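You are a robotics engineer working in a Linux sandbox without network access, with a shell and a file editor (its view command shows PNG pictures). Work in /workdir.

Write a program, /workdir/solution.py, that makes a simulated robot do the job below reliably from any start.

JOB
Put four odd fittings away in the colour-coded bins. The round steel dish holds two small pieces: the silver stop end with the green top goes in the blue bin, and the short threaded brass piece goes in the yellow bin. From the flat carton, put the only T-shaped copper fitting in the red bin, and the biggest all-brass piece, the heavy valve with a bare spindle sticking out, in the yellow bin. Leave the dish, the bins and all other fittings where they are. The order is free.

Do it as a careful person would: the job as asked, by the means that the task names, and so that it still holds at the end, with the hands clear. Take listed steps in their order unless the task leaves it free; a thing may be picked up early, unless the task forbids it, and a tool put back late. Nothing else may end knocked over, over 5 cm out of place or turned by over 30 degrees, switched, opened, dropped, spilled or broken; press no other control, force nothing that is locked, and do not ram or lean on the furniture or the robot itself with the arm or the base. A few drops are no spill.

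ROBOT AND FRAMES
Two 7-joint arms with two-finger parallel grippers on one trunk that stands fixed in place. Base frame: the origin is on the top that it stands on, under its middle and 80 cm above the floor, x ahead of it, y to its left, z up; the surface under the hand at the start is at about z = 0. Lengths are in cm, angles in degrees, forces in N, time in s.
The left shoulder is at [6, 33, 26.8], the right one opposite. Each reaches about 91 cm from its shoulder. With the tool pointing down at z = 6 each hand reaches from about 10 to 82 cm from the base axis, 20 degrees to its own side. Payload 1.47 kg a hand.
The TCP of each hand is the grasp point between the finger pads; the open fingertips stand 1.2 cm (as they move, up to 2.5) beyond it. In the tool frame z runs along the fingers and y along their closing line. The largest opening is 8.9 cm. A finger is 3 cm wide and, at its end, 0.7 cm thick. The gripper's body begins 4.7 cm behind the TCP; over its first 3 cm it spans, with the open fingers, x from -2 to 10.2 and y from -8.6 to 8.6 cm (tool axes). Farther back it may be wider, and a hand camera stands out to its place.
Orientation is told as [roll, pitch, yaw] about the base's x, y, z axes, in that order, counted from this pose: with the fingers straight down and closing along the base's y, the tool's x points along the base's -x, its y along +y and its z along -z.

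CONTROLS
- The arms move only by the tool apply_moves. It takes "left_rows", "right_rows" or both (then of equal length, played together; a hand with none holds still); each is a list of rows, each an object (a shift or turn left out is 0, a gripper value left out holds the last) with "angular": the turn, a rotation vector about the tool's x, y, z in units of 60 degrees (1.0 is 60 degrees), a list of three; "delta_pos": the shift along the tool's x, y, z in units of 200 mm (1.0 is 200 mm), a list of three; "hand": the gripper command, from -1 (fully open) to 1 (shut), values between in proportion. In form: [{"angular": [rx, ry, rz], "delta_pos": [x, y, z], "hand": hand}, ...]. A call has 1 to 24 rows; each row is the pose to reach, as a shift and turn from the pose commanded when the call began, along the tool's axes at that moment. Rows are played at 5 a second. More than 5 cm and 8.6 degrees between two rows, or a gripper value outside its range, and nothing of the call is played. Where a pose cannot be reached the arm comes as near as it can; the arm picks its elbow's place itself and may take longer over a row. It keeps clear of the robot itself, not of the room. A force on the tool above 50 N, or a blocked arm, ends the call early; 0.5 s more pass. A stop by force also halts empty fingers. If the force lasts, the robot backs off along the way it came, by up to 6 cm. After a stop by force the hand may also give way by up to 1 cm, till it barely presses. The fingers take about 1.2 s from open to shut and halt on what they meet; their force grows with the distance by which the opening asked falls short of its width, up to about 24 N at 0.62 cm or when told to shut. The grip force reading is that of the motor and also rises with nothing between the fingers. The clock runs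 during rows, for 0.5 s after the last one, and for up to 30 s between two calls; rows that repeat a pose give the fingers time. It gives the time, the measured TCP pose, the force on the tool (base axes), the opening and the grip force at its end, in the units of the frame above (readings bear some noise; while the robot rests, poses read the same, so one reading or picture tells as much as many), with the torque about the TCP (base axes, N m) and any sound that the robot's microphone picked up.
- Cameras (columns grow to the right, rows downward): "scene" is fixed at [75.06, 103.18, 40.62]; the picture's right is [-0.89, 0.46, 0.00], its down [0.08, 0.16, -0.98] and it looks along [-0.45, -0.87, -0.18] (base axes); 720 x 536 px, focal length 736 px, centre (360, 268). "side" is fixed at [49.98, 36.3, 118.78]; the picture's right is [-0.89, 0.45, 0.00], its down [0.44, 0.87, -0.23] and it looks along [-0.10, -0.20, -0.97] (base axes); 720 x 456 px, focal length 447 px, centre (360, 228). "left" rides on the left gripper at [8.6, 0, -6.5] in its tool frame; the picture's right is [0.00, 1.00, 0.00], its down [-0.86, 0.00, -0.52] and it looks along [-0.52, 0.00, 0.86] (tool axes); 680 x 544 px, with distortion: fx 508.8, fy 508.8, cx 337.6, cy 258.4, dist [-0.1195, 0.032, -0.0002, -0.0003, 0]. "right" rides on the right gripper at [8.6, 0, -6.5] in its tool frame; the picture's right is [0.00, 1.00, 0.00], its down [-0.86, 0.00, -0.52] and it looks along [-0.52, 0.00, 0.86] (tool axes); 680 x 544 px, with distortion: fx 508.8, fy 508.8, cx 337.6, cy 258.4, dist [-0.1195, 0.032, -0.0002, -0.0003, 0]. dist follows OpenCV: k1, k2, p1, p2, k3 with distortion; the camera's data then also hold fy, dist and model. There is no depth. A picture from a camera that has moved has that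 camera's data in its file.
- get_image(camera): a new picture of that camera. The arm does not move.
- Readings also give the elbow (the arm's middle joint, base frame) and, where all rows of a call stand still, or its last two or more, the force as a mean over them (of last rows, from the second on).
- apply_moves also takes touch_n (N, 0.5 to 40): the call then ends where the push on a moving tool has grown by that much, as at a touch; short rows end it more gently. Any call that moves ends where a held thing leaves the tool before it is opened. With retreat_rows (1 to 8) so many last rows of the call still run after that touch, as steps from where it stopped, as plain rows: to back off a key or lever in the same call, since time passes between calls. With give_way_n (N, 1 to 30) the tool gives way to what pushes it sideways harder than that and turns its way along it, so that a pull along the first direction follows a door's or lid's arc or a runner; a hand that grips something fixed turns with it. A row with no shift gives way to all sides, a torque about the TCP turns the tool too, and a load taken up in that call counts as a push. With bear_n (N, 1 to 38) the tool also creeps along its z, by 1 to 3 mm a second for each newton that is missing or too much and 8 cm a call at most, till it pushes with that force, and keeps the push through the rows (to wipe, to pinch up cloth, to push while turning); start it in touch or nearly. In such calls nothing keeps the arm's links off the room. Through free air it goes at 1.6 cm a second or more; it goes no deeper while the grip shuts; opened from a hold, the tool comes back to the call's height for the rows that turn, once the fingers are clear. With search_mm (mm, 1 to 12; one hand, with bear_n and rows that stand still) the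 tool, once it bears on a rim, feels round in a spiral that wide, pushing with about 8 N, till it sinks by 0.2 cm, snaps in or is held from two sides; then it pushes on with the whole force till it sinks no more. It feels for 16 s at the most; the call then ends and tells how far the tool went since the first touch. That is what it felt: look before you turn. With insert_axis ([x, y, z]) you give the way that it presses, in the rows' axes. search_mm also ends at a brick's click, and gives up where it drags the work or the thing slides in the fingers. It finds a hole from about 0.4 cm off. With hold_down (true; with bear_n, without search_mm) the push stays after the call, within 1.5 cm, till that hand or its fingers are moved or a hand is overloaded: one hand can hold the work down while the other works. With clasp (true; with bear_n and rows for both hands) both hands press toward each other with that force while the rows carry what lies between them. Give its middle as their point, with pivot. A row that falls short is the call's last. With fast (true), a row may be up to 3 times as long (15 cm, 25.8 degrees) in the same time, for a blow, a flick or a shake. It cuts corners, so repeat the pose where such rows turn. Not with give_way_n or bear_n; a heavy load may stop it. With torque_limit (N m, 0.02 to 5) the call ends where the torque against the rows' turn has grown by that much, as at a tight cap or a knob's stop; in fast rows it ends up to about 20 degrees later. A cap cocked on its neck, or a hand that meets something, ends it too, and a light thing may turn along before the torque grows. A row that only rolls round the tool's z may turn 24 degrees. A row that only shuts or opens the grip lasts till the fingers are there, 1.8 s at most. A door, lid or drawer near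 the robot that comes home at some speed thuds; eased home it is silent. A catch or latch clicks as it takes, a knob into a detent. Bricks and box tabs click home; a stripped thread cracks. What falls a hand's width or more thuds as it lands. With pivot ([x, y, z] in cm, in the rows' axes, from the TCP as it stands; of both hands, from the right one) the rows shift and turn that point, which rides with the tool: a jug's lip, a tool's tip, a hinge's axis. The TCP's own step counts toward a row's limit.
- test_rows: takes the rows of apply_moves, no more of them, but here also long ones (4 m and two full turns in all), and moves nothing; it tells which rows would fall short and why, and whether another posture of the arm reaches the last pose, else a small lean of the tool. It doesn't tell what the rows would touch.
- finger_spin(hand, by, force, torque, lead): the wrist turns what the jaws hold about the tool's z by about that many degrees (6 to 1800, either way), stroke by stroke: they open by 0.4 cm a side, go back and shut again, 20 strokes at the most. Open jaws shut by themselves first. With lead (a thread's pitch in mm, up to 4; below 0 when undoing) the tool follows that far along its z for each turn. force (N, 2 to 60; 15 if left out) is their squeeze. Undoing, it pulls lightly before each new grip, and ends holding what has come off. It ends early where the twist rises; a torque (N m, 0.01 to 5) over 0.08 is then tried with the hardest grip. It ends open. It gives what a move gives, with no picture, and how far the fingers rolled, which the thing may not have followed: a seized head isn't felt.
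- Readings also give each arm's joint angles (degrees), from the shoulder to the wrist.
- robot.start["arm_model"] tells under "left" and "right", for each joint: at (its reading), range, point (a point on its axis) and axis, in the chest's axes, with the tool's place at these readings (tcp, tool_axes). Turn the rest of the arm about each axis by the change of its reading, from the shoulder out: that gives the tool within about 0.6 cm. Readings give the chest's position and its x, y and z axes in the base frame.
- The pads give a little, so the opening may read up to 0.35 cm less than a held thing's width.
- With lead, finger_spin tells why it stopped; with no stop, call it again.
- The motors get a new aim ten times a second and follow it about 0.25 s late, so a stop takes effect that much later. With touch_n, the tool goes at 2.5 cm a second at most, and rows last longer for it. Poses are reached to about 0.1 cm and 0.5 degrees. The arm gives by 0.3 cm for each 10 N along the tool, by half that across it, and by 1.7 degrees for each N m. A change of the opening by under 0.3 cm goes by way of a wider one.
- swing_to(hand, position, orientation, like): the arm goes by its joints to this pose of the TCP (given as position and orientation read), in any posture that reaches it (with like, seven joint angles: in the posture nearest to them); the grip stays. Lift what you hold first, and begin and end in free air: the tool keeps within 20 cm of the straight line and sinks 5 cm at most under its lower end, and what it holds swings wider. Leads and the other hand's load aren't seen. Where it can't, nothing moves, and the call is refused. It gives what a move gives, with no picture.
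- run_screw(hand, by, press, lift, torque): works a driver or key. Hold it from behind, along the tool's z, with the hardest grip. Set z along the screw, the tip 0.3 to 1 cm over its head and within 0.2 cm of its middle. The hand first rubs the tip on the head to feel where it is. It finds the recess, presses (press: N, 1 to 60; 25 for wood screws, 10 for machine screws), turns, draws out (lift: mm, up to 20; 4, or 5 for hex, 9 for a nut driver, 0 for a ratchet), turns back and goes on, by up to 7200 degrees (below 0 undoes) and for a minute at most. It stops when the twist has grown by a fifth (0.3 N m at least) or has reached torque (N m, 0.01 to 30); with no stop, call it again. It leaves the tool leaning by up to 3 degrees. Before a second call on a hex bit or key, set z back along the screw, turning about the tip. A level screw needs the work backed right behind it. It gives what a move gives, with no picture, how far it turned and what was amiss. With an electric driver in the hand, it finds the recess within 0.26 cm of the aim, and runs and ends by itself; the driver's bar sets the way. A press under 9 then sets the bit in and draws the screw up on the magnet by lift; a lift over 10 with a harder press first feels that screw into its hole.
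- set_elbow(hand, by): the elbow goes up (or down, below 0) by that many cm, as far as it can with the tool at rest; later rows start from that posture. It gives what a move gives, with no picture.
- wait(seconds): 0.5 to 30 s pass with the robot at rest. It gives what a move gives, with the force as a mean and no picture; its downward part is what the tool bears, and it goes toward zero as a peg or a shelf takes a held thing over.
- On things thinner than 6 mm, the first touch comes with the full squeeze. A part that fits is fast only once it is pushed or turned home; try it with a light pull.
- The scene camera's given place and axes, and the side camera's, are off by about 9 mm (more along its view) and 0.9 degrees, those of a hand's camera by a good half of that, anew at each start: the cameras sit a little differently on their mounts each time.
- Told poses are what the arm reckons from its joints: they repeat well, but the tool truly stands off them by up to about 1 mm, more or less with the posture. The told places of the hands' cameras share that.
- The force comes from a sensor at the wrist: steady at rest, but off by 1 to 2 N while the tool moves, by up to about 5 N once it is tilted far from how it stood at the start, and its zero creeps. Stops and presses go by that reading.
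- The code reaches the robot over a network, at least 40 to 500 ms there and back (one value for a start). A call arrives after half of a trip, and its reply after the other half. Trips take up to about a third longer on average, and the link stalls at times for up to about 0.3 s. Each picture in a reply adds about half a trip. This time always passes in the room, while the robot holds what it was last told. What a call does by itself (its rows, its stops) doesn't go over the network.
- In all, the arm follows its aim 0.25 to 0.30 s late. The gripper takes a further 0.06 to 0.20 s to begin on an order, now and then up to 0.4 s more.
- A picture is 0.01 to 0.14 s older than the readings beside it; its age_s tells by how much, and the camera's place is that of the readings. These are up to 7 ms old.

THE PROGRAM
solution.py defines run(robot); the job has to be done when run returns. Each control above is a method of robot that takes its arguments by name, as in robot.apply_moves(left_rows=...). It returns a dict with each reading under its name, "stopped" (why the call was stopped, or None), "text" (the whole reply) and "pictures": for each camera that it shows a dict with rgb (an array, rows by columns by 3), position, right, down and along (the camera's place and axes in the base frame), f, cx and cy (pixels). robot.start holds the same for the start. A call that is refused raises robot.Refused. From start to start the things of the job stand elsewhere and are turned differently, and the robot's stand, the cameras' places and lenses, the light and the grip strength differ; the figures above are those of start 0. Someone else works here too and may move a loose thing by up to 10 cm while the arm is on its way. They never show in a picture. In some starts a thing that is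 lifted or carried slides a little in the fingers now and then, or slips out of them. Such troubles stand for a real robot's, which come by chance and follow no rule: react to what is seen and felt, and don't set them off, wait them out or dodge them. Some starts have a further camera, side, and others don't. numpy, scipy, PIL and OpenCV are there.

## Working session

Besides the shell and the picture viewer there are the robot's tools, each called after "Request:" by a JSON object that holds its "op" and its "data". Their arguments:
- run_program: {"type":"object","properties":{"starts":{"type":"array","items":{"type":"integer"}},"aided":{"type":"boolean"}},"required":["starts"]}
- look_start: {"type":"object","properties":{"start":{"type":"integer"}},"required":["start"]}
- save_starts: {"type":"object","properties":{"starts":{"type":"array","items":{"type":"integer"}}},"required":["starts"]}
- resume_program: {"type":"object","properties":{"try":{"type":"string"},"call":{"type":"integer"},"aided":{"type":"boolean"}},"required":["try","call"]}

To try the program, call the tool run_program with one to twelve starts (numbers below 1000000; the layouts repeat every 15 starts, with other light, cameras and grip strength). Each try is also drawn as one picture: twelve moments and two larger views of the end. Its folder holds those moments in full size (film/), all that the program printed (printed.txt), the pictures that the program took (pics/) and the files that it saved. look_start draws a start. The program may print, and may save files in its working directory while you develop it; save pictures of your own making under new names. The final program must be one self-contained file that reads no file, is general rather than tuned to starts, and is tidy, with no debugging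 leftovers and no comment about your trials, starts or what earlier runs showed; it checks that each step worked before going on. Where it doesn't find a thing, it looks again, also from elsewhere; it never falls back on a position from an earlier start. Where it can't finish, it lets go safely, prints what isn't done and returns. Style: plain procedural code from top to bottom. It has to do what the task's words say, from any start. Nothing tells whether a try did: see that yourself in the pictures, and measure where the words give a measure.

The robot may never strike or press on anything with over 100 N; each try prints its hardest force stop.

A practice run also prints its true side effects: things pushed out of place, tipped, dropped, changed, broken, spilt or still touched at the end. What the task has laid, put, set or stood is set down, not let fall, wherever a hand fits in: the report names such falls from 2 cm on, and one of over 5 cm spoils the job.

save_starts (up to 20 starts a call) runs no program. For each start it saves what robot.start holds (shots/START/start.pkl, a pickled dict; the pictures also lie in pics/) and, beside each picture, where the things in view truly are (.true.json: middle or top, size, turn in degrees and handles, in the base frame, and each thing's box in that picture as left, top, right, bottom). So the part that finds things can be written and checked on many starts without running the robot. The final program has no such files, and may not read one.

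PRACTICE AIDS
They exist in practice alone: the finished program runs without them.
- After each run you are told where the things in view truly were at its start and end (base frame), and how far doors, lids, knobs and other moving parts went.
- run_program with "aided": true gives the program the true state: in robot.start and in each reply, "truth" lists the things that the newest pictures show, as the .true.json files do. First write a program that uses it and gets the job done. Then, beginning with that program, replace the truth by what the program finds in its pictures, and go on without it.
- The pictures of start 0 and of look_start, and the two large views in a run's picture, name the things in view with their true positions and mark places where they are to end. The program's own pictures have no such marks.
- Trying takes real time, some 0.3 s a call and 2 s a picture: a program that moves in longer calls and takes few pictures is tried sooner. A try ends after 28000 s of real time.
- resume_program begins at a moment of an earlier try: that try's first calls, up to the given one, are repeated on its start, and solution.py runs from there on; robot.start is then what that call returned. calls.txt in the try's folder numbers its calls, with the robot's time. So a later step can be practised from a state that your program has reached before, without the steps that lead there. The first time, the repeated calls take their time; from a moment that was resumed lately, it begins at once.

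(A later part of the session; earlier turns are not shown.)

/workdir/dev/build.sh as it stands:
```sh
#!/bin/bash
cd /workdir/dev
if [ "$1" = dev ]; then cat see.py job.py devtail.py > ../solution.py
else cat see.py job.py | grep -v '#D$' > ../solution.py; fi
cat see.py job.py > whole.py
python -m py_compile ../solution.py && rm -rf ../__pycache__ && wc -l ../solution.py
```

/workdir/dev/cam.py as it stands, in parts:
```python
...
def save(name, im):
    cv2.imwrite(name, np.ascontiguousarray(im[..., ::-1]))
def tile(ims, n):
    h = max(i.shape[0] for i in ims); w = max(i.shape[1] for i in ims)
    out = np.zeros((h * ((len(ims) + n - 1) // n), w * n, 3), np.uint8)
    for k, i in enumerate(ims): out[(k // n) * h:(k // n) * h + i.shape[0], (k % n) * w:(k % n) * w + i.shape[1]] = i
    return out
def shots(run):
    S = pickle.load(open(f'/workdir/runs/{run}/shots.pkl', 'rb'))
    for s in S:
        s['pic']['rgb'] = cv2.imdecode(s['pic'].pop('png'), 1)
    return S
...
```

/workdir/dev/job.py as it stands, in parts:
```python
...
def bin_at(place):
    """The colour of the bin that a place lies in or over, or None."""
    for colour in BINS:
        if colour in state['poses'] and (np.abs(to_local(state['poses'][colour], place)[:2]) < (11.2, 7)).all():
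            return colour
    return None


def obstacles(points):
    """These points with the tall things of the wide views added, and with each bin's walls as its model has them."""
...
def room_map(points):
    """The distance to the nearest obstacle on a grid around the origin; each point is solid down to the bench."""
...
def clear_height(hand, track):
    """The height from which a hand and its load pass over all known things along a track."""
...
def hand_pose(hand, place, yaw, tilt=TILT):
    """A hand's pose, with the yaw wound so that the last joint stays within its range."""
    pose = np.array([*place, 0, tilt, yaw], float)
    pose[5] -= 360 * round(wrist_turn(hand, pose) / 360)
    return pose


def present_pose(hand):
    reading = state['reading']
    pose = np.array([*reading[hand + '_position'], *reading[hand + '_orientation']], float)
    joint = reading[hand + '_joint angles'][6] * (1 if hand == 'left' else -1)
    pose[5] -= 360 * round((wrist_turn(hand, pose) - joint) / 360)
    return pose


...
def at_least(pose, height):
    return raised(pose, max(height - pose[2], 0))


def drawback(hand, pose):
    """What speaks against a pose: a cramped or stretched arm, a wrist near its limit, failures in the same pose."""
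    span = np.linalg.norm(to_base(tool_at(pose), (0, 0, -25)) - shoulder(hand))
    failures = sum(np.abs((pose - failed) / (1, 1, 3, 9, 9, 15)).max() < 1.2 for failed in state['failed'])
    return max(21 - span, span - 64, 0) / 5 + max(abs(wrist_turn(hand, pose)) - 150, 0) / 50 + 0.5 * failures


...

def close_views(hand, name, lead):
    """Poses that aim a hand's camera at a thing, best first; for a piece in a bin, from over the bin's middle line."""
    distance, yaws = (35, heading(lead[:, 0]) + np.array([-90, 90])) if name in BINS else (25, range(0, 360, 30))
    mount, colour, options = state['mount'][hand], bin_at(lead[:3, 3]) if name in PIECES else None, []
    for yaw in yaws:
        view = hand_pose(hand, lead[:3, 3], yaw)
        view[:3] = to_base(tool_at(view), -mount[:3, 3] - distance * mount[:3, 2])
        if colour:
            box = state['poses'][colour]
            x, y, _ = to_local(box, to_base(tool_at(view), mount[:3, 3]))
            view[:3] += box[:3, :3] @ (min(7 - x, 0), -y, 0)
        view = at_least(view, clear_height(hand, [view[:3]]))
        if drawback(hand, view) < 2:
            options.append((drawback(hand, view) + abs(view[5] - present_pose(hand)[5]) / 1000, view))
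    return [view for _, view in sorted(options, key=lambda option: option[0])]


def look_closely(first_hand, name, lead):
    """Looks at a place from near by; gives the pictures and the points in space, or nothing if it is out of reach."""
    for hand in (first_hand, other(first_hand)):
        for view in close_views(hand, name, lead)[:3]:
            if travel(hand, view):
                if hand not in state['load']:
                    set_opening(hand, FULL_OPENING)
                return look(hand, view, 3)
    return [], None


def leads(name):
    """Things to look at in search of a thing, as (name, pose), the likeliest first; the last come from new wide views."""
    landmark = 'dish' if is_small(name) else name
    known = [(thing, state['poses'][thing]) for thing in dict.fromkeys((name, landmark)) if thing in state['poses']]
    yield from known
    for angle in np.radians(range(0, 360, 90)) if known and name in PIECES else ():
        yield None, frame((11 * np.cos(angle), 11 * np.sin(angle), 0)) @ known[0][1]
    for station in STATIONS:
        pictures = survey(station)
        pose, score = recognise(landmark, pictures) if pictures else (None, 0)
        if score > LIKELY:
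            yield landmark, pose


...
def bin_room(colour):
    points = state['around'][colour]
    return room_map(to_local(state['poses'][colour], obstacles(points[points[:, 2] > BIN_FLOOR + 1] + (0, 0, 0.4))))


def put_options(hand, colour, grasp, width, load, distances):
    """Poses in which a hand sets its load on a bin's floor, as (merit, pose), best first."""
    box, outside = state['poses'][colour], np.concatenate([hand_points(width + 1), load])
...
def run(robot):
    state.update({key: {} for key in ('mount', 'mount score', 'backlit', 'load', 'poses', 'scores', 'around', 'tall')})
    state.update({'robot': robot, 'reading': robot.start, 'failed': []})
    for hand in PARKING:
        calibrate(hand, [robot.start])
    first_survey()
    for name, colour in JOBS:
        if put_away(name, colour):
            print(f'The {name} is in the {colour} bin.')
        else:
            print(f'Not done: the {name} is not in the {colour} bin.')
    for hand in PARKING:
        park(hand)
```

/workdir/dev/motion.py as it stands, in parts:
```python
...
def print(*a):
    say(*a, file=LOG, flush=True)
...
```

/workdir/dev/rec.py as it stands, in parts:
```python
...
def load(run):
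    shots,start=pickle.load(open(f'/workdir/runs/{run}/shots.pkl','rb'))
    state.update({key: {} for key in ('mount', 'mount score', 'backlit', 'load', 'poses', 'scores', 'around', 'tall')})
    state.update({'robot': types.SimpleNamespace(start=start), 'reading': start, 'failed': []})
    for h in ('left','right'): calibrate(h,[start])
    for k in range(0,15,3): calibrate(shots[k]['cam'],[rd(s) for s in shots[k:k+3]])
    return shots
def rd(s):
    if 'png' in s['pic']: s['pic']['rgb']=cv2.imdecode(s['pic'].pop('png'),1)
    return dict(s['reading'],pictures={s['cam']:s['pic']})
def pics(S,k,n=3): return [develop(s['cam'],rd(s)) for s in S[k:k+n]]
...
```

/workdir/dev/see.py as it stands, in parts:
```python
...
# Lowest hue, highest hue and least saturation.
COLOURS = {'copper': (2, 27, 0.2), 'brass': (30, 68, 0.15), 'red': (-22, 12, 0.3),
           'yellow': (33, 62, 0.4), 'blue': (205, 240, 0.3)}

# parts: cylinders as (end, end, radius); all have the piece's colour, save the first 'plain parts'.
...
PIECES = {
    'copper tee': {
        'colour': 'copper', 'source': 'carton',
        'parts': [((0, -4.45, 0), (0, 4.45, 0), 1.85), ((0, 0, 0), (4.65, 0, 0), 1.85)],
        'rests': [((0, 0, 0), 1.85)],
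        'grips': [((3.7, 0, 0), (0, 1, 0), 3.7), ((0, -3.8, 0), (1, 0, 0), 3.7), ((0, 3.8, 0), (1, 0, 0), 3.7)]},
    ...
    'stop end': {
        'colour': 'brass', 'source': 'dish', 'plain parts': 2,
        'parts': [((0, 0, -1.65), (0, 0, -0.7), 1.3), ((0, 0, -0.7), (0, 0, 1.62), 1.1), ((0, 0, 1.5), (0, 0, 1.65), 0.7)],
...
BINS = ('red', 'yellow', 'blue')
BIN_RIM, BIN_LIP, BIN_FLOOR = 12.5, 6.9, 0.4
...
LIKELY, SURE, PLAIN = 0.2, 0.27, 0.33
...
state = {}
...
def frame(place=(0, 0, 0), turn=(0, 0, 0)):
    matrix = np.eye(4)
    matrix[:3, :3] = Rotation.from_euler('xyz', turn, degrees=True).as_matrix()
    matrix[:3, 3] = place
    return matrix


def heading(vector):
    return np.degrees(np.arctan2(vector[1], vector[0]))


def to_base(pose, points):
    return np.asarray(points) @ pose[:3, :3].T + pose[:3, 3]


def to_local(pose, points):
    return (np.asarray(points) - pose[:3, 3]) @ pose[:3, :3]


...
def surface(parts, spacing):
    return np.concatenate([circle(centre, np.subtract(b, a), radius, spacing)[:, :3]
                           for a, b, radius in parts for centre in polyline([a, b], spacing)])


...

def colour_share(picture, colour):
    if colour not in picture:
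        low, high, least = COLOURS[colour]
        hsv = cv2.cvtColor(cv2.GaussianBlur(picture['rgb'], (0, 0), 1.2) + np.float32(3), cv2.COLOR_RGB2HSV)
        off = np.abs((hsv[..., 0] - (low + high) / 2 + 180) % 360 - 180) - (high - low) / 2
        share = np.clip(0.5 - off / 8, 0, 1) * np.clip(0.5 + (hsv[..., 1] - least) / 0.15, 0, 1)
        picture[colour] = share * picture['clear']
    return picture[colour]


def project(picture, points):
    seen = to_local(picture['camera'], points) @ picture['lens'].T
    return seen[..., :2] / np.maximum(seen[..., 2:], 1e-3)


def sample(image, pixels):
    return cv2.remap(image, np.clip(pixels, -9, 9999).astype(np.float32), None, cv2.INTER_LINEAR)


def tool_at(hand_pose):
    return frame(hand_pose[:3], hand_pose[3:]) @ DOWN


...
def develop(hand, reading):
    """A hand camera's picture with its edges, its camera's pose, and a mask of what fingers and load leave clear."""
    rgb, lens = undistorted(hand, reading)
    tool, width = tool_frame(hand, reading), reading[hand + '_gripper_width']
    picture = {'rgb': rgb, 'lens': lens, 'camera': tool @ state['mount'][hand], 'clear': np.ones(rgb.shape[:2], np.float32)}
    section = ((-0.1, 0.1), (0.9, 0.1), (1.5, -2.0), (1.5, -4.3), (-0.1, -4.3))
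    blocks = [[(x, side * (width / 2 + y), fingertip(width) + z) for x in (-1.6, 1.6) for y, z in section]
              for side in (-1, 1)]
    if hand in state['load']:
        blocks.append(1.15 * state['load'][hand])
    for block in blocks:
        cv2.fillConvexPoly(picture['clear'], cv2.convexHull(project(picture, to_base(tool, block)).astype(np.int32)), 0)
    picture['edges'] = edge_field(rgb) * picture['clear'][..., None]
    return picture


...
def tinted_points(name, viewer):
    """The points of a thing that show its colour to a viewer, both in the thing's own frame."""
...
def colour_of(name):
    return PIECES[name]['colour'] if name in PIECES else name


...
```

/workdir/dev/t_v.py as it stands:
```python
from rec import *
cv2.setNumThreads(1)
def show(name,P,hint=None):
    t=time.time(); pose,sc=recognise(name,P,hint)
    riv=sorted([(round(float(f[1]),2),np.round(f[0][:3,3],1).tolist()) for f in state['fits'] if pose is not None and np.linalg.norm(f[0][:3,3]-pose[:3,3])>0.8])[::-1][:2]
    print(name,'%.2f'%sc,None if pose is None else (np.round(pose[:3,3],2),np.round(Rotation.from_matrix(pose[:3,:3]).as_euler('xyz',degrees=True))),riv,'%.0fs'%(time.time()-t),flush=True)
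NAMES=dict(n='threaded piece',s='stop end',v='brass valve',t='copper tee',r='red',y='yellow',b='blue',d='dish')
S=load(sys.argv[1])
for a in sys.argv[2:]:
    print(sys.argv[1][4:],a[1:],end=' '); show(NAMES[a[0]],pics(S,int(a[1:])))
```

```bash
cd /workdir; cat > dev/sum.sh <<'E'
#!/bin/bash
for d in "$@"; do echo == $d; grep -h "recognise\|still\|lower\|truth\|False\|NO" /workdir/runs/$d/log.txt | grep -v "recognise dish\|'touch_n': 3" | awk '$1>75 || $1=="truth"' | sed 's/cpu *[0-9]* //; s/recognise/R/; s/is_still_there/S/; s/\.0\b//g; s/ F=.*J=/ J=/' | cut -c1-120 ; done
E
chmod +x dev/sum.sh; dev/sum.sh 013_start35 013_start37 013_start40
```

```text
== 013_start35
  92.3 R blue 0.44 [45.51, 53.92, -0] [0, -0, 171] rival 0.29
 108.8 R stop end 0.33 [9.5, 16.84, 3.17] [-0, 1, -29] rival 0.11
 126.3 S stop end False 0.17/0.33 [9.52, 16.82, 3.14] [-2, -0, -29]
 133.4 R stop end 0.28 [9.49, 16.85, 3.06] [-0, -0, -30] rival 0.12
      truth press stop end ([51, 56.9, 17], -69, 1)
 167.1 S blue False 0.28/0.44 [45.42, 53.72, -0] [0, 0, 171]
      truth press stop end ([45.5, 55.4, 23.1], -69, 0)
      truth press stop end ([46.6, 52.5, 23.2], -70, 1)
      truth press stop end ([43.6, 53.1, 23.1], -69, 0)
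 173.7 R blue 0.42 [45.55, 53.9, -0] [0, -0, 171] rival 0.31
 190.6 lower -0.03
      truth press stop end ([51.1, 56.9, 2.1], -70, 0)
 201.6 R stop end 0.21 [44.86, 31.4, 0.98] [99, 0, 89] rival 0.19
 223.8 R stop end 0.14 [57, 25.9, 1.41] [177, -2, 1] rival 0.14
 244.3 R stop end 0.14 [22.93, 4.19, 1.53] [86, 0, 88] rival 0.11
 269.4 R stop end 0.15 [51.55, 56.98, 2.1] [-179, -15, -29] rival 0.07
 288 R stop end 0.11 [39.54, 76.92, 1.84] [91, 0, -179] rival 0.05
 307.5 R stop end 0.18 [37.85, 53.5, 1.61] [94, 0, -8] rival 0.08
 322.3 R stop end 0.14 [45.48, 40.03, 1.15] [87, 0, 174] rival 0.13
 389.8 R stop end 0.14 [22.79, 4.75, 1.83] [86, 0, 90] rival 0.12
 419.3 reachable NO left [5, 33.6, 17.5, 0, 20, -180]
 420.8 reachable NO left [5.2, 34.1, 17.5, 0, 20, -210]
 428.1 reachable NO left [6.9, 32.8, 17.5, 0, 20, -30]
 434.6 reachable NO right [6, 32.8, 17.5, 0, 20, -90]
 436.5 reachable NO right [6.3, 32.9, 17.5, 0, 20, -60]
 439 reachable NO right [5.7, 32.9, 17.5, 0, 20, -120]
 473.2 find stop end False 
 484.6 R yellow 0.43 [34.99, 34.62, -0] [-0, -0, 0] rival 0.26
 501.9 R threaded piece 0.40 [9.47, 11.51, 2.22] [91, -0, 90] rival 0.13
 521.6 S threaded piece True 0.39/0.40 [9.46, 11.5, 2.3] [90, -0, 91]
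      truth brass nipple ([31, 38.6, 16.9], 0, 90)
 537.1 S yellow True 0.34/0.43 [35.05, 34.36, -0] [-0, -0, -0]
 546 lower -0.28
      truth brass nipple ([30.9, 38.6, 1.5], 0, 90)
 557.4 R threaded piece 0.30 [30.95, 38.57, 1.57] [89, 0, -180] rival 0.09
 572.8 R yellow 0.43 [34.99, 34.6, -0] [-0, -0, 0] rival 0.27
 589 R brass valve 0.31 [51.16, -4.55, 6.94] [-6, 15, 96] rival 0.08
 619.1 S brass valve True 0.36/0.31 [51.14, -4.64, 6.86] [-6, 15, 96]
      truth gate valve ([33.3, 32.7, 30.6], 91, 95)
 638.1 S yellow True 0.47/0.43 [35.05, 34.51, -0] [-0, -0, -0]
 652.4 lower 0.06
      truth gate valve ([33.3, 32.3, 2.4], 89, 95)
 663.8 R brass valve 0.29 [33.22, 30.76, 2.91] [-5, 16, 88] rival 0.06
 700.1 R red 0.41 [34.99, 17.9, -0] [0, -0, 0] rival 0.25
 715.6 R copper tee 0.42 [59.47, -15.95, 6.3] [-1, -1, 84] rival 0.00
 731.8 S copper tee True 0.35/0.42 [59.51, -15.89, 6.2] [-2, 1, 84]
 736 move False {'step': 1, 'touch_n': 5} right [56.4, -15.6, 7.7, -0.1, 25.7, -6] w=5.49 gf=0.1 J=[-8, 46, 33, 82, -12,
      truth copper tee ([34.5, 19.2, 21.7], 0, 90)
 746.9 S red True 0.40/0.41 [34.96, 17.87, -0] [0, -0, 0]
 757.4 lower 0.05
      truth copper tee ([34.4, 19.1, 2.2], 0, 90)
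 769.2 R copper tee 0.50 [33.07, 19.04, 2.16] [-2, -4, -0] rival 0.00
== 013_start37
  84 R red 0.49 [35.05, 18.03, -0] [-0, -0, 0] rival 0.29
  84 R brass valve 0.24 [51.12, -4.06, 6.86] [180, 7, 96] rival 0.18
 120.8 R brass valve 0.13 [28.18, 29.34, 8.29] [7, 19, 2] rival 0.12
 153.4 R blue 0.42 [44.16, 54.72, -0] [-0, -0, -4] rival 0.28
 169 R stop end 0.50 [9.51, 16.81, 2.91] [-0, 0, -30] rival 0.10
 194.5 S stop end True 0.43/0.50 [9.5, 16.82, 2.95] [1, 1, -30]
      truth press stop end ([38.9, 51.1, 17.2], 41, 1)
 211.4 S blue True 0.34/0.42 [44.24, 54.75, -0] [-0, 0, -5]
 220.1 lower -0.06
      truth press stop end ([38.9, 51.2, 2.1], 41, 0)
 231 R stop end 0.31 [38.85, 51.2, 2.39] [2, 2, 101] rival 0.17
 253.4 R yellow 0.41 [34.94, 34.58, -0] [0, -0, -0] rival 0.37
 270 R threaded piece 0.50 [9.51, 11.52, 2.23] [90, -0, -90] rival 0.22
 291.3 S threaded piece True 0.41/0.50 [9.46, 11.59, 2.32] [88, -0, -90]
      truth brass nipple ([32, 38.6, 16.9], 0, 90)
 305.5 S yellow True 0.36/0.41 [35, 34.34, -0] [-0, -0, -0]
 314.4 lower -0.29
      truth brass nipple ([31.8, 38.6, 1.5], 0, 90)
 325.2 R threaded piece 0.30 [31.76, 38.63, 1.49] [92, -0, -1] rival 0.05
 343.3 R yellow 0.41 [34.92, 34.58, -0] [-0, -0, 0] rival 0.33
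 359.7 R brass valve 0.34 [51.09, -4.55, 6.84] [-5, 15, 96] rival 0.00
 376.4 S brass valve True 0.35/0.34 [51.14, -4.56, 6.83] [-6, 14, 96]
      truth gate valve ([32.1, 32.5, 20.4], 91, 97)
 394.5 S yellow True 0.31/0.41 [35.08, 34.57, -0] [-0, -0, -0]
 404.4 lower -0.20
      truth brass nipple ([31.7, 38.9, 1.5], -5, 90)
      truth gate valve ([32.4, 32.5, 2.4], 82, 94)
 414.8 R brass valve 0.29 [32.13, 31.03, 2.65] [-4, 17, 82] rival 0.06
 446.5 R red 0.38 [34.93, 18.11, -0] [-0, -0, 0] rival 0.21
 465.1 R copper tee 0.35 [59.42, -15.88, 6.34] [-1, -1, 84] rival 0.00
 479.2 S copper tee True 0.34/0.35 [59.52, -15.95, 6.06] [-1, 3, 83]
      truth copper tee ([32.9, 18.7, 22], 12, 90)
 493.9 S red True 0.28/0.38 [34.98, 18.11, -0] [-0, -0, -0]
 504.4 lower 0.04
      truth copper tee ([33, 18.8, 2.2], 12, 90)
 515.4 R copper tee 0.44 [31.67, 18.49, 2.06] [-0, -3, 12] rival 0.00
== 013_start40
 100 R blue 0.45 [38.44, 57.28, -0] [0, -0, -177] rival 0.29
 118 R stop end 0.46 [9.51, 16.79, 3] [-0, 0, -30] rival 0.09
 135.5 S stop end True 0.42/0.46 [9.5, 16.8, 3.03] [-0, -0, -30]
      truth press stop end ([43.3, 61.1, 17.3], -72, 0)
 153.7 S blue False 0.30/0.45 [38.35, 57.09, -0] [0, 0, -177]
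      truth press stop end ([38.3, 58.8, 23.7], -72, 0)
      truth press stop end ([39.9, 56.2, 23.8], -72, 0)
      truth press stop end ([37, 56, 23.8], -72, 1)
 161.5 R blue 0.44 [38.43, 57.28, -0] [0, -0, -177] rival 0.30
 178.8 lower -0.06
      truth press stop end ([43.3, 61.2, 2.1], -72, 0)
 191.2 R stop end 0.29 [43.28, 61.14, 2.55] [2, 2, -12] rival 0.12
 209.9 R yellow 0.43 [35.01, 34.58, -0] [-0, -0, 0] rival 0.31
 227.9 R threaded piece 0.40 [9.5, 11.46, 2.21] [91, 0, 90] rival 0.17
 248 S threaded piece True 0.39/0.40 [9.43, 11.53, 2.3] [91, 0, 92]
      truth brass nipple ([32, 38.4, 16.9], 0, 90)
 264.7 S yellow True 0.36/0.43 [35.08, 34.37, -0] [-0, -0, 0]
 274.1 lower -0.27
      truth brass nipple ([32, 38.4, 1.5], 0, 90)
 286.8 R threaded piece 0.29 [32.03, 38.32, 1.84] [88, 0, 179] rival 0.10
 304.2 R yellow 0.37 [35.03, 34.58, -0] [-0, -0, 0] rival 0.24
 321 R brass valve 0.33 [51.2, -4.58, 6.97] [-6, 15, 96] rival 0.11
 349.7 S brass valve True 0.35/0.33 [51.15, -4.56, 6.85] [-6, 14, 96]
      truth gate valve ([32.1, 32.5, 19.9], 91, 96)
 369 S yellow True 0.29/0.37 [35.01, 34.6, -0] [-0, -0, -0]
 379.2 lower 0.15
      truth gate valve ([32.3, 32.5, 2.7], 90, 95)
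 391.2 R brass valve 0.30 [32.2, 30.93, 2.87] [-5, 11, 89] rival 0.08
 431.5 R red 0.37 [35.02, 18.07, -0] [-0, -0, 0] rival 0.26
 450.6 R copper tee 0.36 [59.44, -15.94, 6.21] [-0, 0, 84] rival 0.00
 459.6 S copper tee True 0.48/0.36 [59.49, -15.96, 5.97] [-1, -0, 84]
      truth copper tee ([35, 20.6, 20.5], 90, 90)
 475.2 S red True 0.38/0.37 [34.95, 17.85, -0] [-0, -0, -0]
 485.7 lower 0.04
      truth copper tee ([35.1, 20.6, 2.2], 90, 90)
 497.6 R copper tee 0.50 [35.09, 19.26, 2.2] [-0, -4, 90] rival 0.00
```

```bash
cd /workdir/dev; grep -B4 "recognise stop" ../runs/013_start35/log.txt | grep "take_pic\|recognise s" | cut -c1-120 | head -16; grep -A4 "plans copper" ../runs/013_start35/log.txt; cat > t_v2.py <<'E'
from rec import *
S=load(sys.argv[1])
ims=[]
for k in map(int,sys.argv[2:]):
    ims.append(cv2.resize(pics(S,k,1)[0]['rgb'],None,fx=0.7,fy=0.7,interpolation=cv2.INTER_AREA))
save('v.png',tile(ims,3))
E
python t_v2.py 013_start35 15 19 30 31 32 39
```

```text
 108.8 cpu  62 take_picture #17
 108.8 cpu  73 recognise stop end 0.33 [9.5, 16.84, 3.17] [-0.0, 1.0, -29.0] rival 0.11
 133.4 cpu  76 take_picture #22
 133.4 cpu  87 recognise stop end 0.28 [9.49, 16.85, 3.06] [-0.0, -0.0, -30.0] rival 0.12
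 201.6 cpu  94 take_picture #30
 201.6 cpu 105 recognise stop end 0.21 [44.86, 31.4, 0.98] [99.0, 0.0, 89.0] rival 0.19
 223.8 cpu 105 take_picture #33
 223.8 cpu 114 recognise stop end 0.14 [57.0, 25.9, 1.41] [177.0, -2.0, 1.0] rival 0.14
 244.3 cpu 114 take_picture #36
 244.3 cpu 127 recognise stop end 0.14 [22.93, 4.19, 1.53] [86.0, 0.0, 88.0] rival 0.11
 269.4 cpu 127 take_picture #39
 269.4 cpu 139 recognise stop end 0.15 [51.55, 56.98, 2.1] [-179.0, -15.0, -29.0] rival 0.07
 288.0 cpu 139 take_picture #42
 288.0 cpu 148 recognise stop end 0.11 [39.54, 76.92, 1.84] [91.0, 0.0, -179.0] rival 0.05
 307.5 cpu 148 take_picture #45
 307.5 cpu 156 recognise stop end 0.18 [37.85, 53.5, 1.61] [94.0, 0.0, -8.0] rival 0.08
 715.6 cpu 286 plans copper tee
        0.83 grasp [56.4, -15.6, 7.6, 0.0, 26.0, -6.0] open 5.5 put [33.0, 22.2, 3.6, 0.0, 26.0, -90.0]
        0.78 grasp [56.2, -15.6, 7.7, 0.0, 20.0, -6.0] open 5.5 put [33.0, 22.4, 3.7, 0.0, 20.0, -90.0]
        0.73 grasp [59.8, -12.9, 7.7, 0.0, 26.0, -96.0] open 5.5 put [37.0, 22.2, 3.7, 0.0, 26.0, -90.0]
 724.5 cpu 286 set_opening 5.5 -> 5.49 
```

View /workdir/dev/v.png

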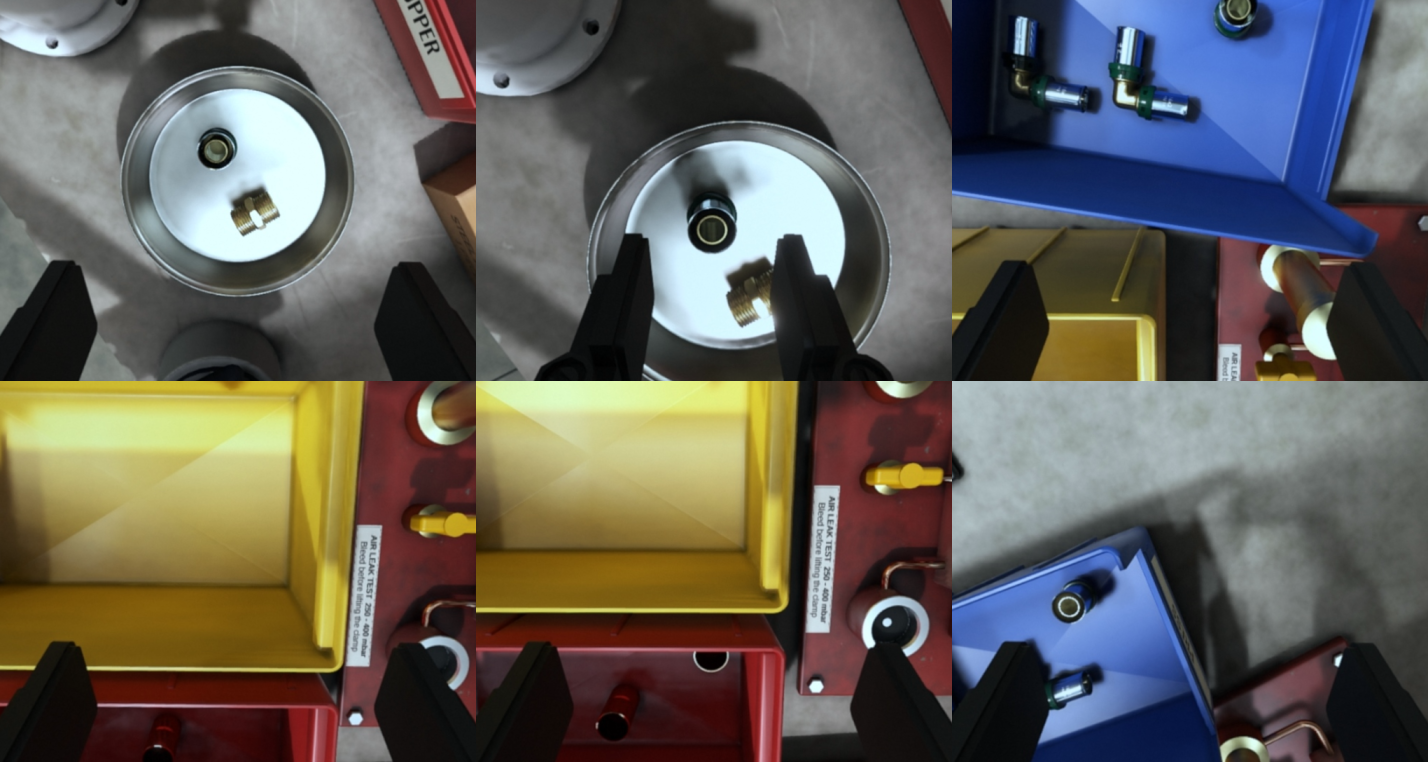

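```bash
cd /workdir/dev; cat > t_share.py <<'E'
from rec import *
import re,glob
cv2.setNumThreads(1)
def entries(run):
    k=None
    for l in open(f'/workdir/runs/{run}/log.txt'):
        m=re.search(r'take_picture #(\d+)',l)
        if m: k=int(m[1])
        m=re.search(r'find ([a-z ]+) True ([\d.]+) (\[.*?\]) (\[.*?\])',l)
        if m: yield k-2,m[1],float(m[2]),frame(eval(m[3]),eval(m[4]))
def gain(rgb):
    px=rgb[::4,::4].reshape(-1,3).astype(float); px=px[(px.min(1)>60)&(px.max(1)<245)]
    px=px[px.min(1)>0.75*px.max(1)]
    g=np.median(px/px.mean(1,keepdims=True),0); return g,len(px)
if __name__=='__main__':
  for run in sys.argv[1:]:
    S=load(run); print(run,[np.round(gain(rd(S[k])['pictures'][S[k]['cam']]['rgb'])[0],2).tolist() for k in (0,3,6,9)])
    out=[]
    for k,name,sc,pose in entries(run):
        if name not in PIECES: continue
        sh=[];hs=[]
        for p in pics(S,k):
            pts=tinted_points(name,to_local(pose,p['camera'][:3,3]))
            if not len(pts): continue
            px=project(p,to_base(pose,pts))[None]
            sh.append(sample(colour_share(p,colour_of(name)),px).sum()/(sample(p['clear'],px).sum()+1))
            hsv=cv2.cvtColor(cv2.GaussianBlur(p['rgb'],(0,0),1.2)+np.float32(3),cv2.COLOR_RGB2HSV); hs.append(np.median(sample(hsv,px)[0],0))
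        if sh: out.append(f'{name[:3]} {sc:.2f} sh{max(sh):.2f} h{hs[0][0]:.0f} s{hs[0][1]:.2f}')
    print('   ',' | '.join(out))
E
python t_share.py 013_start35 013_start36 013_start37 013_start38 013_start39 013_start40 012_start32 012_start33
```

```text
013_start35 [[1.09, 1.0, 0.91], [0.95, 1.02, 1.03], [1.01, 1.01, 0.97], [0.99, 1.01, 0.99]]
    sto 0.33 sh0.18 h72 s0.22 | sto 0.28 sh0.26 h72 s0.19 | thr 0.40 sh0.44 h72 s0.14 | thr 0.30 sh0.98 h42 s0.71 | bra 0.31 sh0.68 h47 s0.35 | bra 0.29 sh0.81 h43 s0.69 | cop 0.42 sh0.91 h21 s0.53 | cop 0.50 sh0.56 h8 s0.65
013_start36 [[1.1, 0.98, 0.92], [1.08, 0.99, 0.93], [1.1, 0.97, 0.93], [1.09, 0.97, 0.93]]
    sto 0.49 sh0.95 h45 s0.27 | sto 0.30 sh0.77 h48 s0.14 | thr 0.40 sh0.63 h32 s0.22 | thr 0.32 sh0.93 h33 s0.68 | bra 0.40 sh0.62 h34 s0.47 | bra 0.31 sh0.93 h37 s0.70 | cop 0.42 sh0.88 h18 s0.52 | cop 0.56 sh0.44 h12 s0.66
013_start37 [[1.09, 0.99, 0.92], [1.11, 0.99, 0.9], [1.13, 0.98, 0.89], [1.13, 0.98, 0.89]]
    sto 0.50 sh0.96 h42 s0.36 | sto 0.31 sh0.83 h38 s0.17 | thr 0.50 sh0.75 h35 s0.36 | thr 0.30 sh0.89 h34 s0.77 | bra 0.34 sh0.67 h34 s0.53 | bra 0.29 sh0.93 h35 s0.75 | cop 0.35 sh0.88 h20 s0.52 | cop 0.44 sh0.48 h17 s0.59
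013_start38 [[1.08, 0.99, 0.93], [1.04, 1.0, 0.96], [1.09, 0.99, 0.92], [1.08, 0.99, 0.93]]
    sto 0.49 sh0.96 h50 s0.28 | thr 0.40 sh0.67 h40 s0.23 | thr 0.24 sh0.96 h38 s0.69 | bra 0.32 sh0.72 h38 s0.45 | bra 0.29 sh0.94 h39 s0.70 | cop 0.42 sh0.89 h20 s0.55 | cop 0.55 sh0.54 h13 s0.66
013_start39 [[1.08, 1.01, 0.91], [1.05, 1.0, 0.95], [1.11, 1.0, 0.89], [1.09, 0.99, 0.91]]
    sto 0.52 sh0.96 h50 s0.27 | sto 0.33 sh0.33 h60 s0.12 | thr 0.46 sh0.74 h42 s0.29 | thr 0.40 sh0.89 h35 s0.66 | bra 0.40 sh0.71 h36 s0.45 | bra 0.32 sh0.77 h40 s0.57 | cop 0.44 sh0.77 h21 s0.50 | cop 0.56 sh0.49 h13 s0.59
013_start40 [[1.06, 0.99, 0.95], [1.09, 0.99, 0.92], [1.13, 0.98, 0.89], [1.12, 0.98, 0.89]]
    sto 0.46 sh0.96 h43 s0.36 | sto 0.29 sh0.91 h45 s0.18 | thr 0.40 sh0.76 h33 s0.32 | thr 0.29 sh0.87 h34 s0.75 | bra 0.33 sh0.67 h35 s0.50 | bra 0.30 sh0.80 h36 s0.70 | cop 0.36 sh0.94 h19 s0.58 | cop 0.50 sh0.56 h5 s0.70
012_start32 [[1.04, 1.0, 0.95], [1.08, 1.0, 0.92], [1.1, 1.0, 0.9], [1.11, 1.0, 0.89]]
    thr 0.38 sh0.86 h38 s0.34 | thr 0.34 sh0.94 h36 s0.74 | sto 0.49 sh0.96 h43 s0.37 | sto 0.33 sh0.96 h38 s0.45 | bra 0.42 sh0.71 h35 s0.53 | bra 0.34 sh0.98 h37 s0.77 | cop 0.43 sh0.91 h20 s0.58 | cop 0.53 sh0.64 h4 s0.69
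012_start33 [[1.1, 0.97, 0.93], [1.05, 0.99, 0.96], [1.08, 0.97, 0.94], [1.06, 0.97, 0.96]]
    thr 0.37 sh0.59 h37 s0.21 | thr 0.36 sh0.97 h36 s0.72 | bra 0.30 sh0.71 h37 s0.43 | bra 0.30 sh0.99 h38 s0.72 | cop 0.39 sh0.92 h17 s0.52 | cop 0.49 sh0.52 h11 s0.70
```

```bash
cd /workdir/dev; grep "recognise dish" ../runs/013_start35/log.txt | cut -c1-90 | tail -12; python - <<'E'
s=open('see.py').read()
s=s.replace("""COLOURS = {'copper': (2, 27, 0.2), 'brass': (30, 68, 0.15), 'red': (-22, 12, 0.3),
           'yellow': (33, 62, 0.4), 'blue': (205, 240, 0.3)}
""","""COLOURS = {'copper': (2, 27, 0.2), 'brass': (28, 68, 0.15), 'olive': (25, 100, 0.08),
           'red': (-22, 12, 0.3), 'yellow': (33, 62, 0.4), 'blue': (205, 240, 0.3)}
# The tone that each camera's greys are brought to before colours are judged.
WARM_GREY = (1.08, 1.0, 0.92)
""")
s=s.replace("""        'colour': 'brass', 'source': 'dish', 'plain parts': 2,""","""        'colour': 'olive', 'source': 'dish', 'plain parts': 2,""")
s=s.replace("""        hsv = cv2.cvtColor(cv2.GaussianBlur(picture['rgb'], (0, 0), 1.2) + np.float32(3), cv2.COLOR_RGB2HSV)
""","""        hsv = cv2.cvtColor(cv2.GaussianBlur(picture['rgb'], (0, 0), 1.2) * picture['gains'] + 3, cv2.COLOR_RGB2HSV)
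""")
s=s.replace("""def colour_share(picture, colour):""","""def grey_tones(rgb):
    pixels = rgb[::16, ::16].reshape(-1, 3).astype(float)
    greys = pixels[(pixels.min(1) > np.maximum(60, 0.75 * pixels.max(1))) & (pixels.max(1) < 245)]
    return list(greys / greys.mean(1, keepdims=True))


def colour_share(picture, colour):""")
s=s.replace("""    picture = {'rgb': rgb, 'lens': lens, 'camera': tool @ state['mount'][hand], 'clear': np.ones(rgb.shape[:2], np.float32)}
""","""    state['greys'].setdefault(hand, [WARM_GREY]).extend(grey_tones(rgb))
    picture = {'rgb': rgb, 'gains': np.float32(WARM_GREY / np.median(state['greys'][hand], 0)), 'lens': lens,
               'camera': tool @ state['mount'][hand], 'clear': np.ones(rgb.shape[:2], np.float32)}
""")
open('see.py','w').write(s)
s=open('job.py').read()
old=s[s.index("def close_views("):s.index("def look_closely(")]
new='''def close_views(hand, name, lead):
    """Poses that aim a hand's camera at a thing, best first; for a piece in a bin, from over the bin's middle line."""
    distance, yaws = (35, heading(lead[:, 0]) + np.array([-90, 90])) if name in BINS else (25, range(0, 360, 30))
    mount, colour, options = state['mount'][hand], bin_at(lead[:3, 3]) if name in PIECES else None, []
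    for yaw in yaws:
        view, shift = hand_pose(hand, lead[:3, 3], yaw), np.zeros(3)
        view[:3] = to_base(tool_at(view), -mount[:3, 3] - distance * mount[:3, 2])
        if colour:
            x, y, _ = to_local(state['poses'][colour], to_base(tool_at(view), mount[:3, 3]))
            shift = state['poses'][colour][:3, :3] @ (min(7 - x, 0), -y, 0)
        view[:3] += shift
        view = at_least(view, clear_height(hand, [view[:3]]))
        cost = drawback(hand, view) + np.linalg.norm(shift) / 10 + abs(view[5] - present_pose(hand)[5]) / 1000
        options.append((cost, view))
    return [view for cost, view in sorted(options, key=lambda option: option[0]) if cost < 2.5]


'''
s=s.replace(old,new)
s=s.replace("""    points = state['around'][colour]
    return room_map(to_local(state['poses'][colour], obstacles(points[points[:, 2] > BIN_FLOOR + 1] + (0, 0, 0.4))))
""","""    points = state['around'][colour]
    pieces = [to_base(pose, surface(PIECES[name]['parts'], 0.2)) for name, pose in state['poses'].items()
              if name in PIECES and bin_at(pose[:3, 3]) == colour]
    points = np.concatenate([points[points[:, 2] > BIN_FLOOR + 1], *pieces]) + (0, 0, 0.4)
    return room_map(to_local(state['poses'][colour], obstacles(points)))
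""")
s=s.replace("""        if score > LIKELY:
            yield landmark, pose""","""        if score > (LIKELY if landmark in PIECES else PLAIN):
            yield landmark, pose""")
s=s.replace("""    state.update({key: {} for key in ('mount', 'mount score', 'backlit', 'load', 'poses', 'scores', 'around', 'tall')})
""","""    state.update({key: {} for key in ('mount', 'mount score', 'backlit', 'greys', 'load', 'poses', 'scores', 'around', 'tall')})
""")
open('job.py','w').write(s)
s=open('rec.py').read()
s=s.replace("'backlit', 'load'","'backlit', 'greys', 'load'").replace("""    return shots
""","""    for k in range(0,15): develop(shots[k]['cam'],rd(shots[k]))
    return shots
""")
open('rec.py','w').write(s)
s=open('t_share.py').read()
s=s.replace("1.2)+np.float32(3)","1.2)*p['gains']+3")
open('t_share.py','w').write(s)
E
./build.sh dev; python t_share.py 013_start35 013_start39 013_start40 > a.txt & python t_v.py 013_start35 s15 s20 n15 s37 s28 > b.txt; wait; cat a.txt b.txt; grep "stop end" ../runs/013_start38/log.txt | cut -c1-120
```

```text
 322.3 cpu 158 recognise dish 0.04 [43.65, 36.28, -0.0] [0.0, 0.0, -29.0] rival 0.04
 343.6 cpu 168 recognise dish 0.09 [55.17, -37.97, 0.0] [-0.0, -0.0, 0.0] rival 0.00
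 355.0 cpu 172 recognise dish 0.05 [32.22, 36.08, 0.0] [0.0, 0.0, 0.0] rival 0.04
 366.9 cpu 175 recognise dish 0.08 [55.95, -5.03, 0.0] [-0.0, 0.0, 1.0] rival 0.05
 377.2 cpu 178 recognise dish 0.59 [9.43, 14.18, 0.0] [-0.0, 0.0, 20.0] rival 0.10
 389.8 cpu 180 recognise dish 0.66 [9.51, 14.09, -0.0] [-0.0, -0.0, -29.0] rival 0.05
 411.9 cpu 193 recognise dish 0.26 [6.03, 33.43, -0.0] [-0.0, 0.0, 1.0] rival 0.04
 450.6 cpu 196 recognise dish 0.14 [12.04, 16.43, -0.0] [-0.0, 0.0, -30.0] rival 0.06
 463.1 cpu 199 recognise dish 0.09 [34.23, -41.82, 0.0] [-0.0, 0.0, 30.0] rival 0.09
 473.2 cpu 203 recognise dish 0.13 [32.67, -60.18, -0.0] [0.0, 0.0, -30.0] rival 0.10
 501.9 cpu 210 recognise dish 0.66 [9.52, 14.07, -0.0] [-0.0, -0.0, -30.0] rival 0.00
 557.4 cpu 222 recognise dish 0.06 [30.28, 14.11, 0.0] [-0.0, 0.0, 1.0] rival 0.02
1080 ../solution.py
013_start35 [[1.09, 1.0, 0.91], [0.95, 1.02, 1.03], [1.01, 1.01, 0.97], [0.99, 1.01, 0.99]]
    sto 0.33 sh0.96 h49 s0.32 | sto 0.28 sh0.96 h47 s0.30 | thr 0.40 sh0.73 h42 s0.26 | thr 0.30 sh0.99 h36 s0.76 | bra 0.31 sh0.86 h39 s0.45 | bra 0.29 sh0.97 h38 s0.74 | cop 0.42 sh0.92 h21 s0.54 | cop 0.50 sh0.54 h8 s0.65
013_start39 [[1.08, 1.01, 0.91], [1.05, 1.0, 0.95], [1.11, 1.0, 0.89], [1.09, 0.99, 0.91]]
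    sto 0.52 sh0.96 h49 s0.28 | sto 0.33 sh0.77 h60 s0.13 | thr 0.46 sh0.74 h43 s0.30 | thr 0.40 sh0.97 h35 s0.65 | bra 0.40 sh0.81 h37 s0.45 | bra 0.32 sh0.77 h41 s0.56 | cop 0.44 sh0.79 h20 s0.50 | cop 0.56 sh0.49 h13 s0.59
013_start40 [[1.06, 0.99, 0.95], [1.09, 0.99, 0.92], [1.13, 0.98, 0.89], [1.12, 0.98, 0.89]]
    sto 0.46 sh0.96 h47 s0.34 | sto 0.29 sh0.93 h58 s0.14 | thr 0.40 sh0.71 h40 s0.28 | thr 0.29 sh0.99 h36 s0.74 | bra 0.33 sh0.80 h38 s0.47 | bra 0.30 sh0.83 h39 s0.69 | cop 0.36 sh0.93 h20 s0.60 | cop 0.50 sh0.59 h5 s0.71
start35 15 stop end 0.48 (array([ 9.5 , 16.84,  3.17]), array([ -0.,   1., -29.])) [(0.07, [9.4, 12.2, 3.0]), (0.07, [9.2, 12.0, 2.7])] 13s
start35 20 stop end 0.50 (array([ 9.5 , 16.87,  3.28]), array([ -1.,  -0., -30.])) [(0.12, [9.7, 12.2, 2.7]), (0.1, [9.2, 11.9, 2.9])] 9s
start35 15 threaded piece 0.41 (array([ 9.46, 11.51,  2.21]), array([91., -0., 90.])) [(0.25, [9.4, 16.9, 3.3]), (0.2, [14.5, 20.1, 1.0])] 6s
start35 37 stop end 0.32 (array([51.07, 56.92,  2.16]), array([ -4.,   5., -30.])) [(0.11, [48.6, 56.2, 1.6]), (0.1, [52.7, 57.0, 1.8])] 8s
start35 28 stop end 0.26 (array([51.06, 56.86,  2.73]), array([ 3., -1.,  0.])) [(0.16, [44.9, 51.6, 1.3]), (0.14, [44.9, 38.9, 1.3])] 8s
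start {'press stop end': ([9.5, 16.8, 3.1], -90.0, 0), 'blue': ([17.9, 52.1, 6.3], 91.0, 0), 'brass nipple': ([9.5, 11.5
 101.7 cpu  73 recognise stop end 0.49 [9.53, 16.82, 2.95] [0.0, 0.0, -30.0] rival 0.18
 101.7 cpu  73 find stop end True 0.49 [9.53, 16.82, 2.95] [0.0, 0.0, -30.0] n=5059
 101.7 cpu  75 plans stop end
 119.2 cpu  75 is_still_there stop end True 0.39/0.49 [9.48, 16.8, 3.01] [-0.0, -0.0, -30.0]
      truth press stop end ([22.8, 56.1, 17.2], -75.0, 0)
      truth press stop end ([22.9, 56.2, 2.1], -75.0, 0)
 153.3 cpu  85 recognise stop end 0.21 [23.03, 56.78, 2.28] [-169.0, -0.0, 2.0] rival 0.11
 153.3 cpu  85 find stop end True 0.21 [23.03, 56.78, 2.28] [-169.0, -0.0, 2.0] n=4471
end {'press stop end': ([22.9, 56.2, 2.1], -75.0, 0), 'blue': ([17.9, 52.1, 6.3], 91.0, 0), 'brass nipple': ([36.6, 38.5
```

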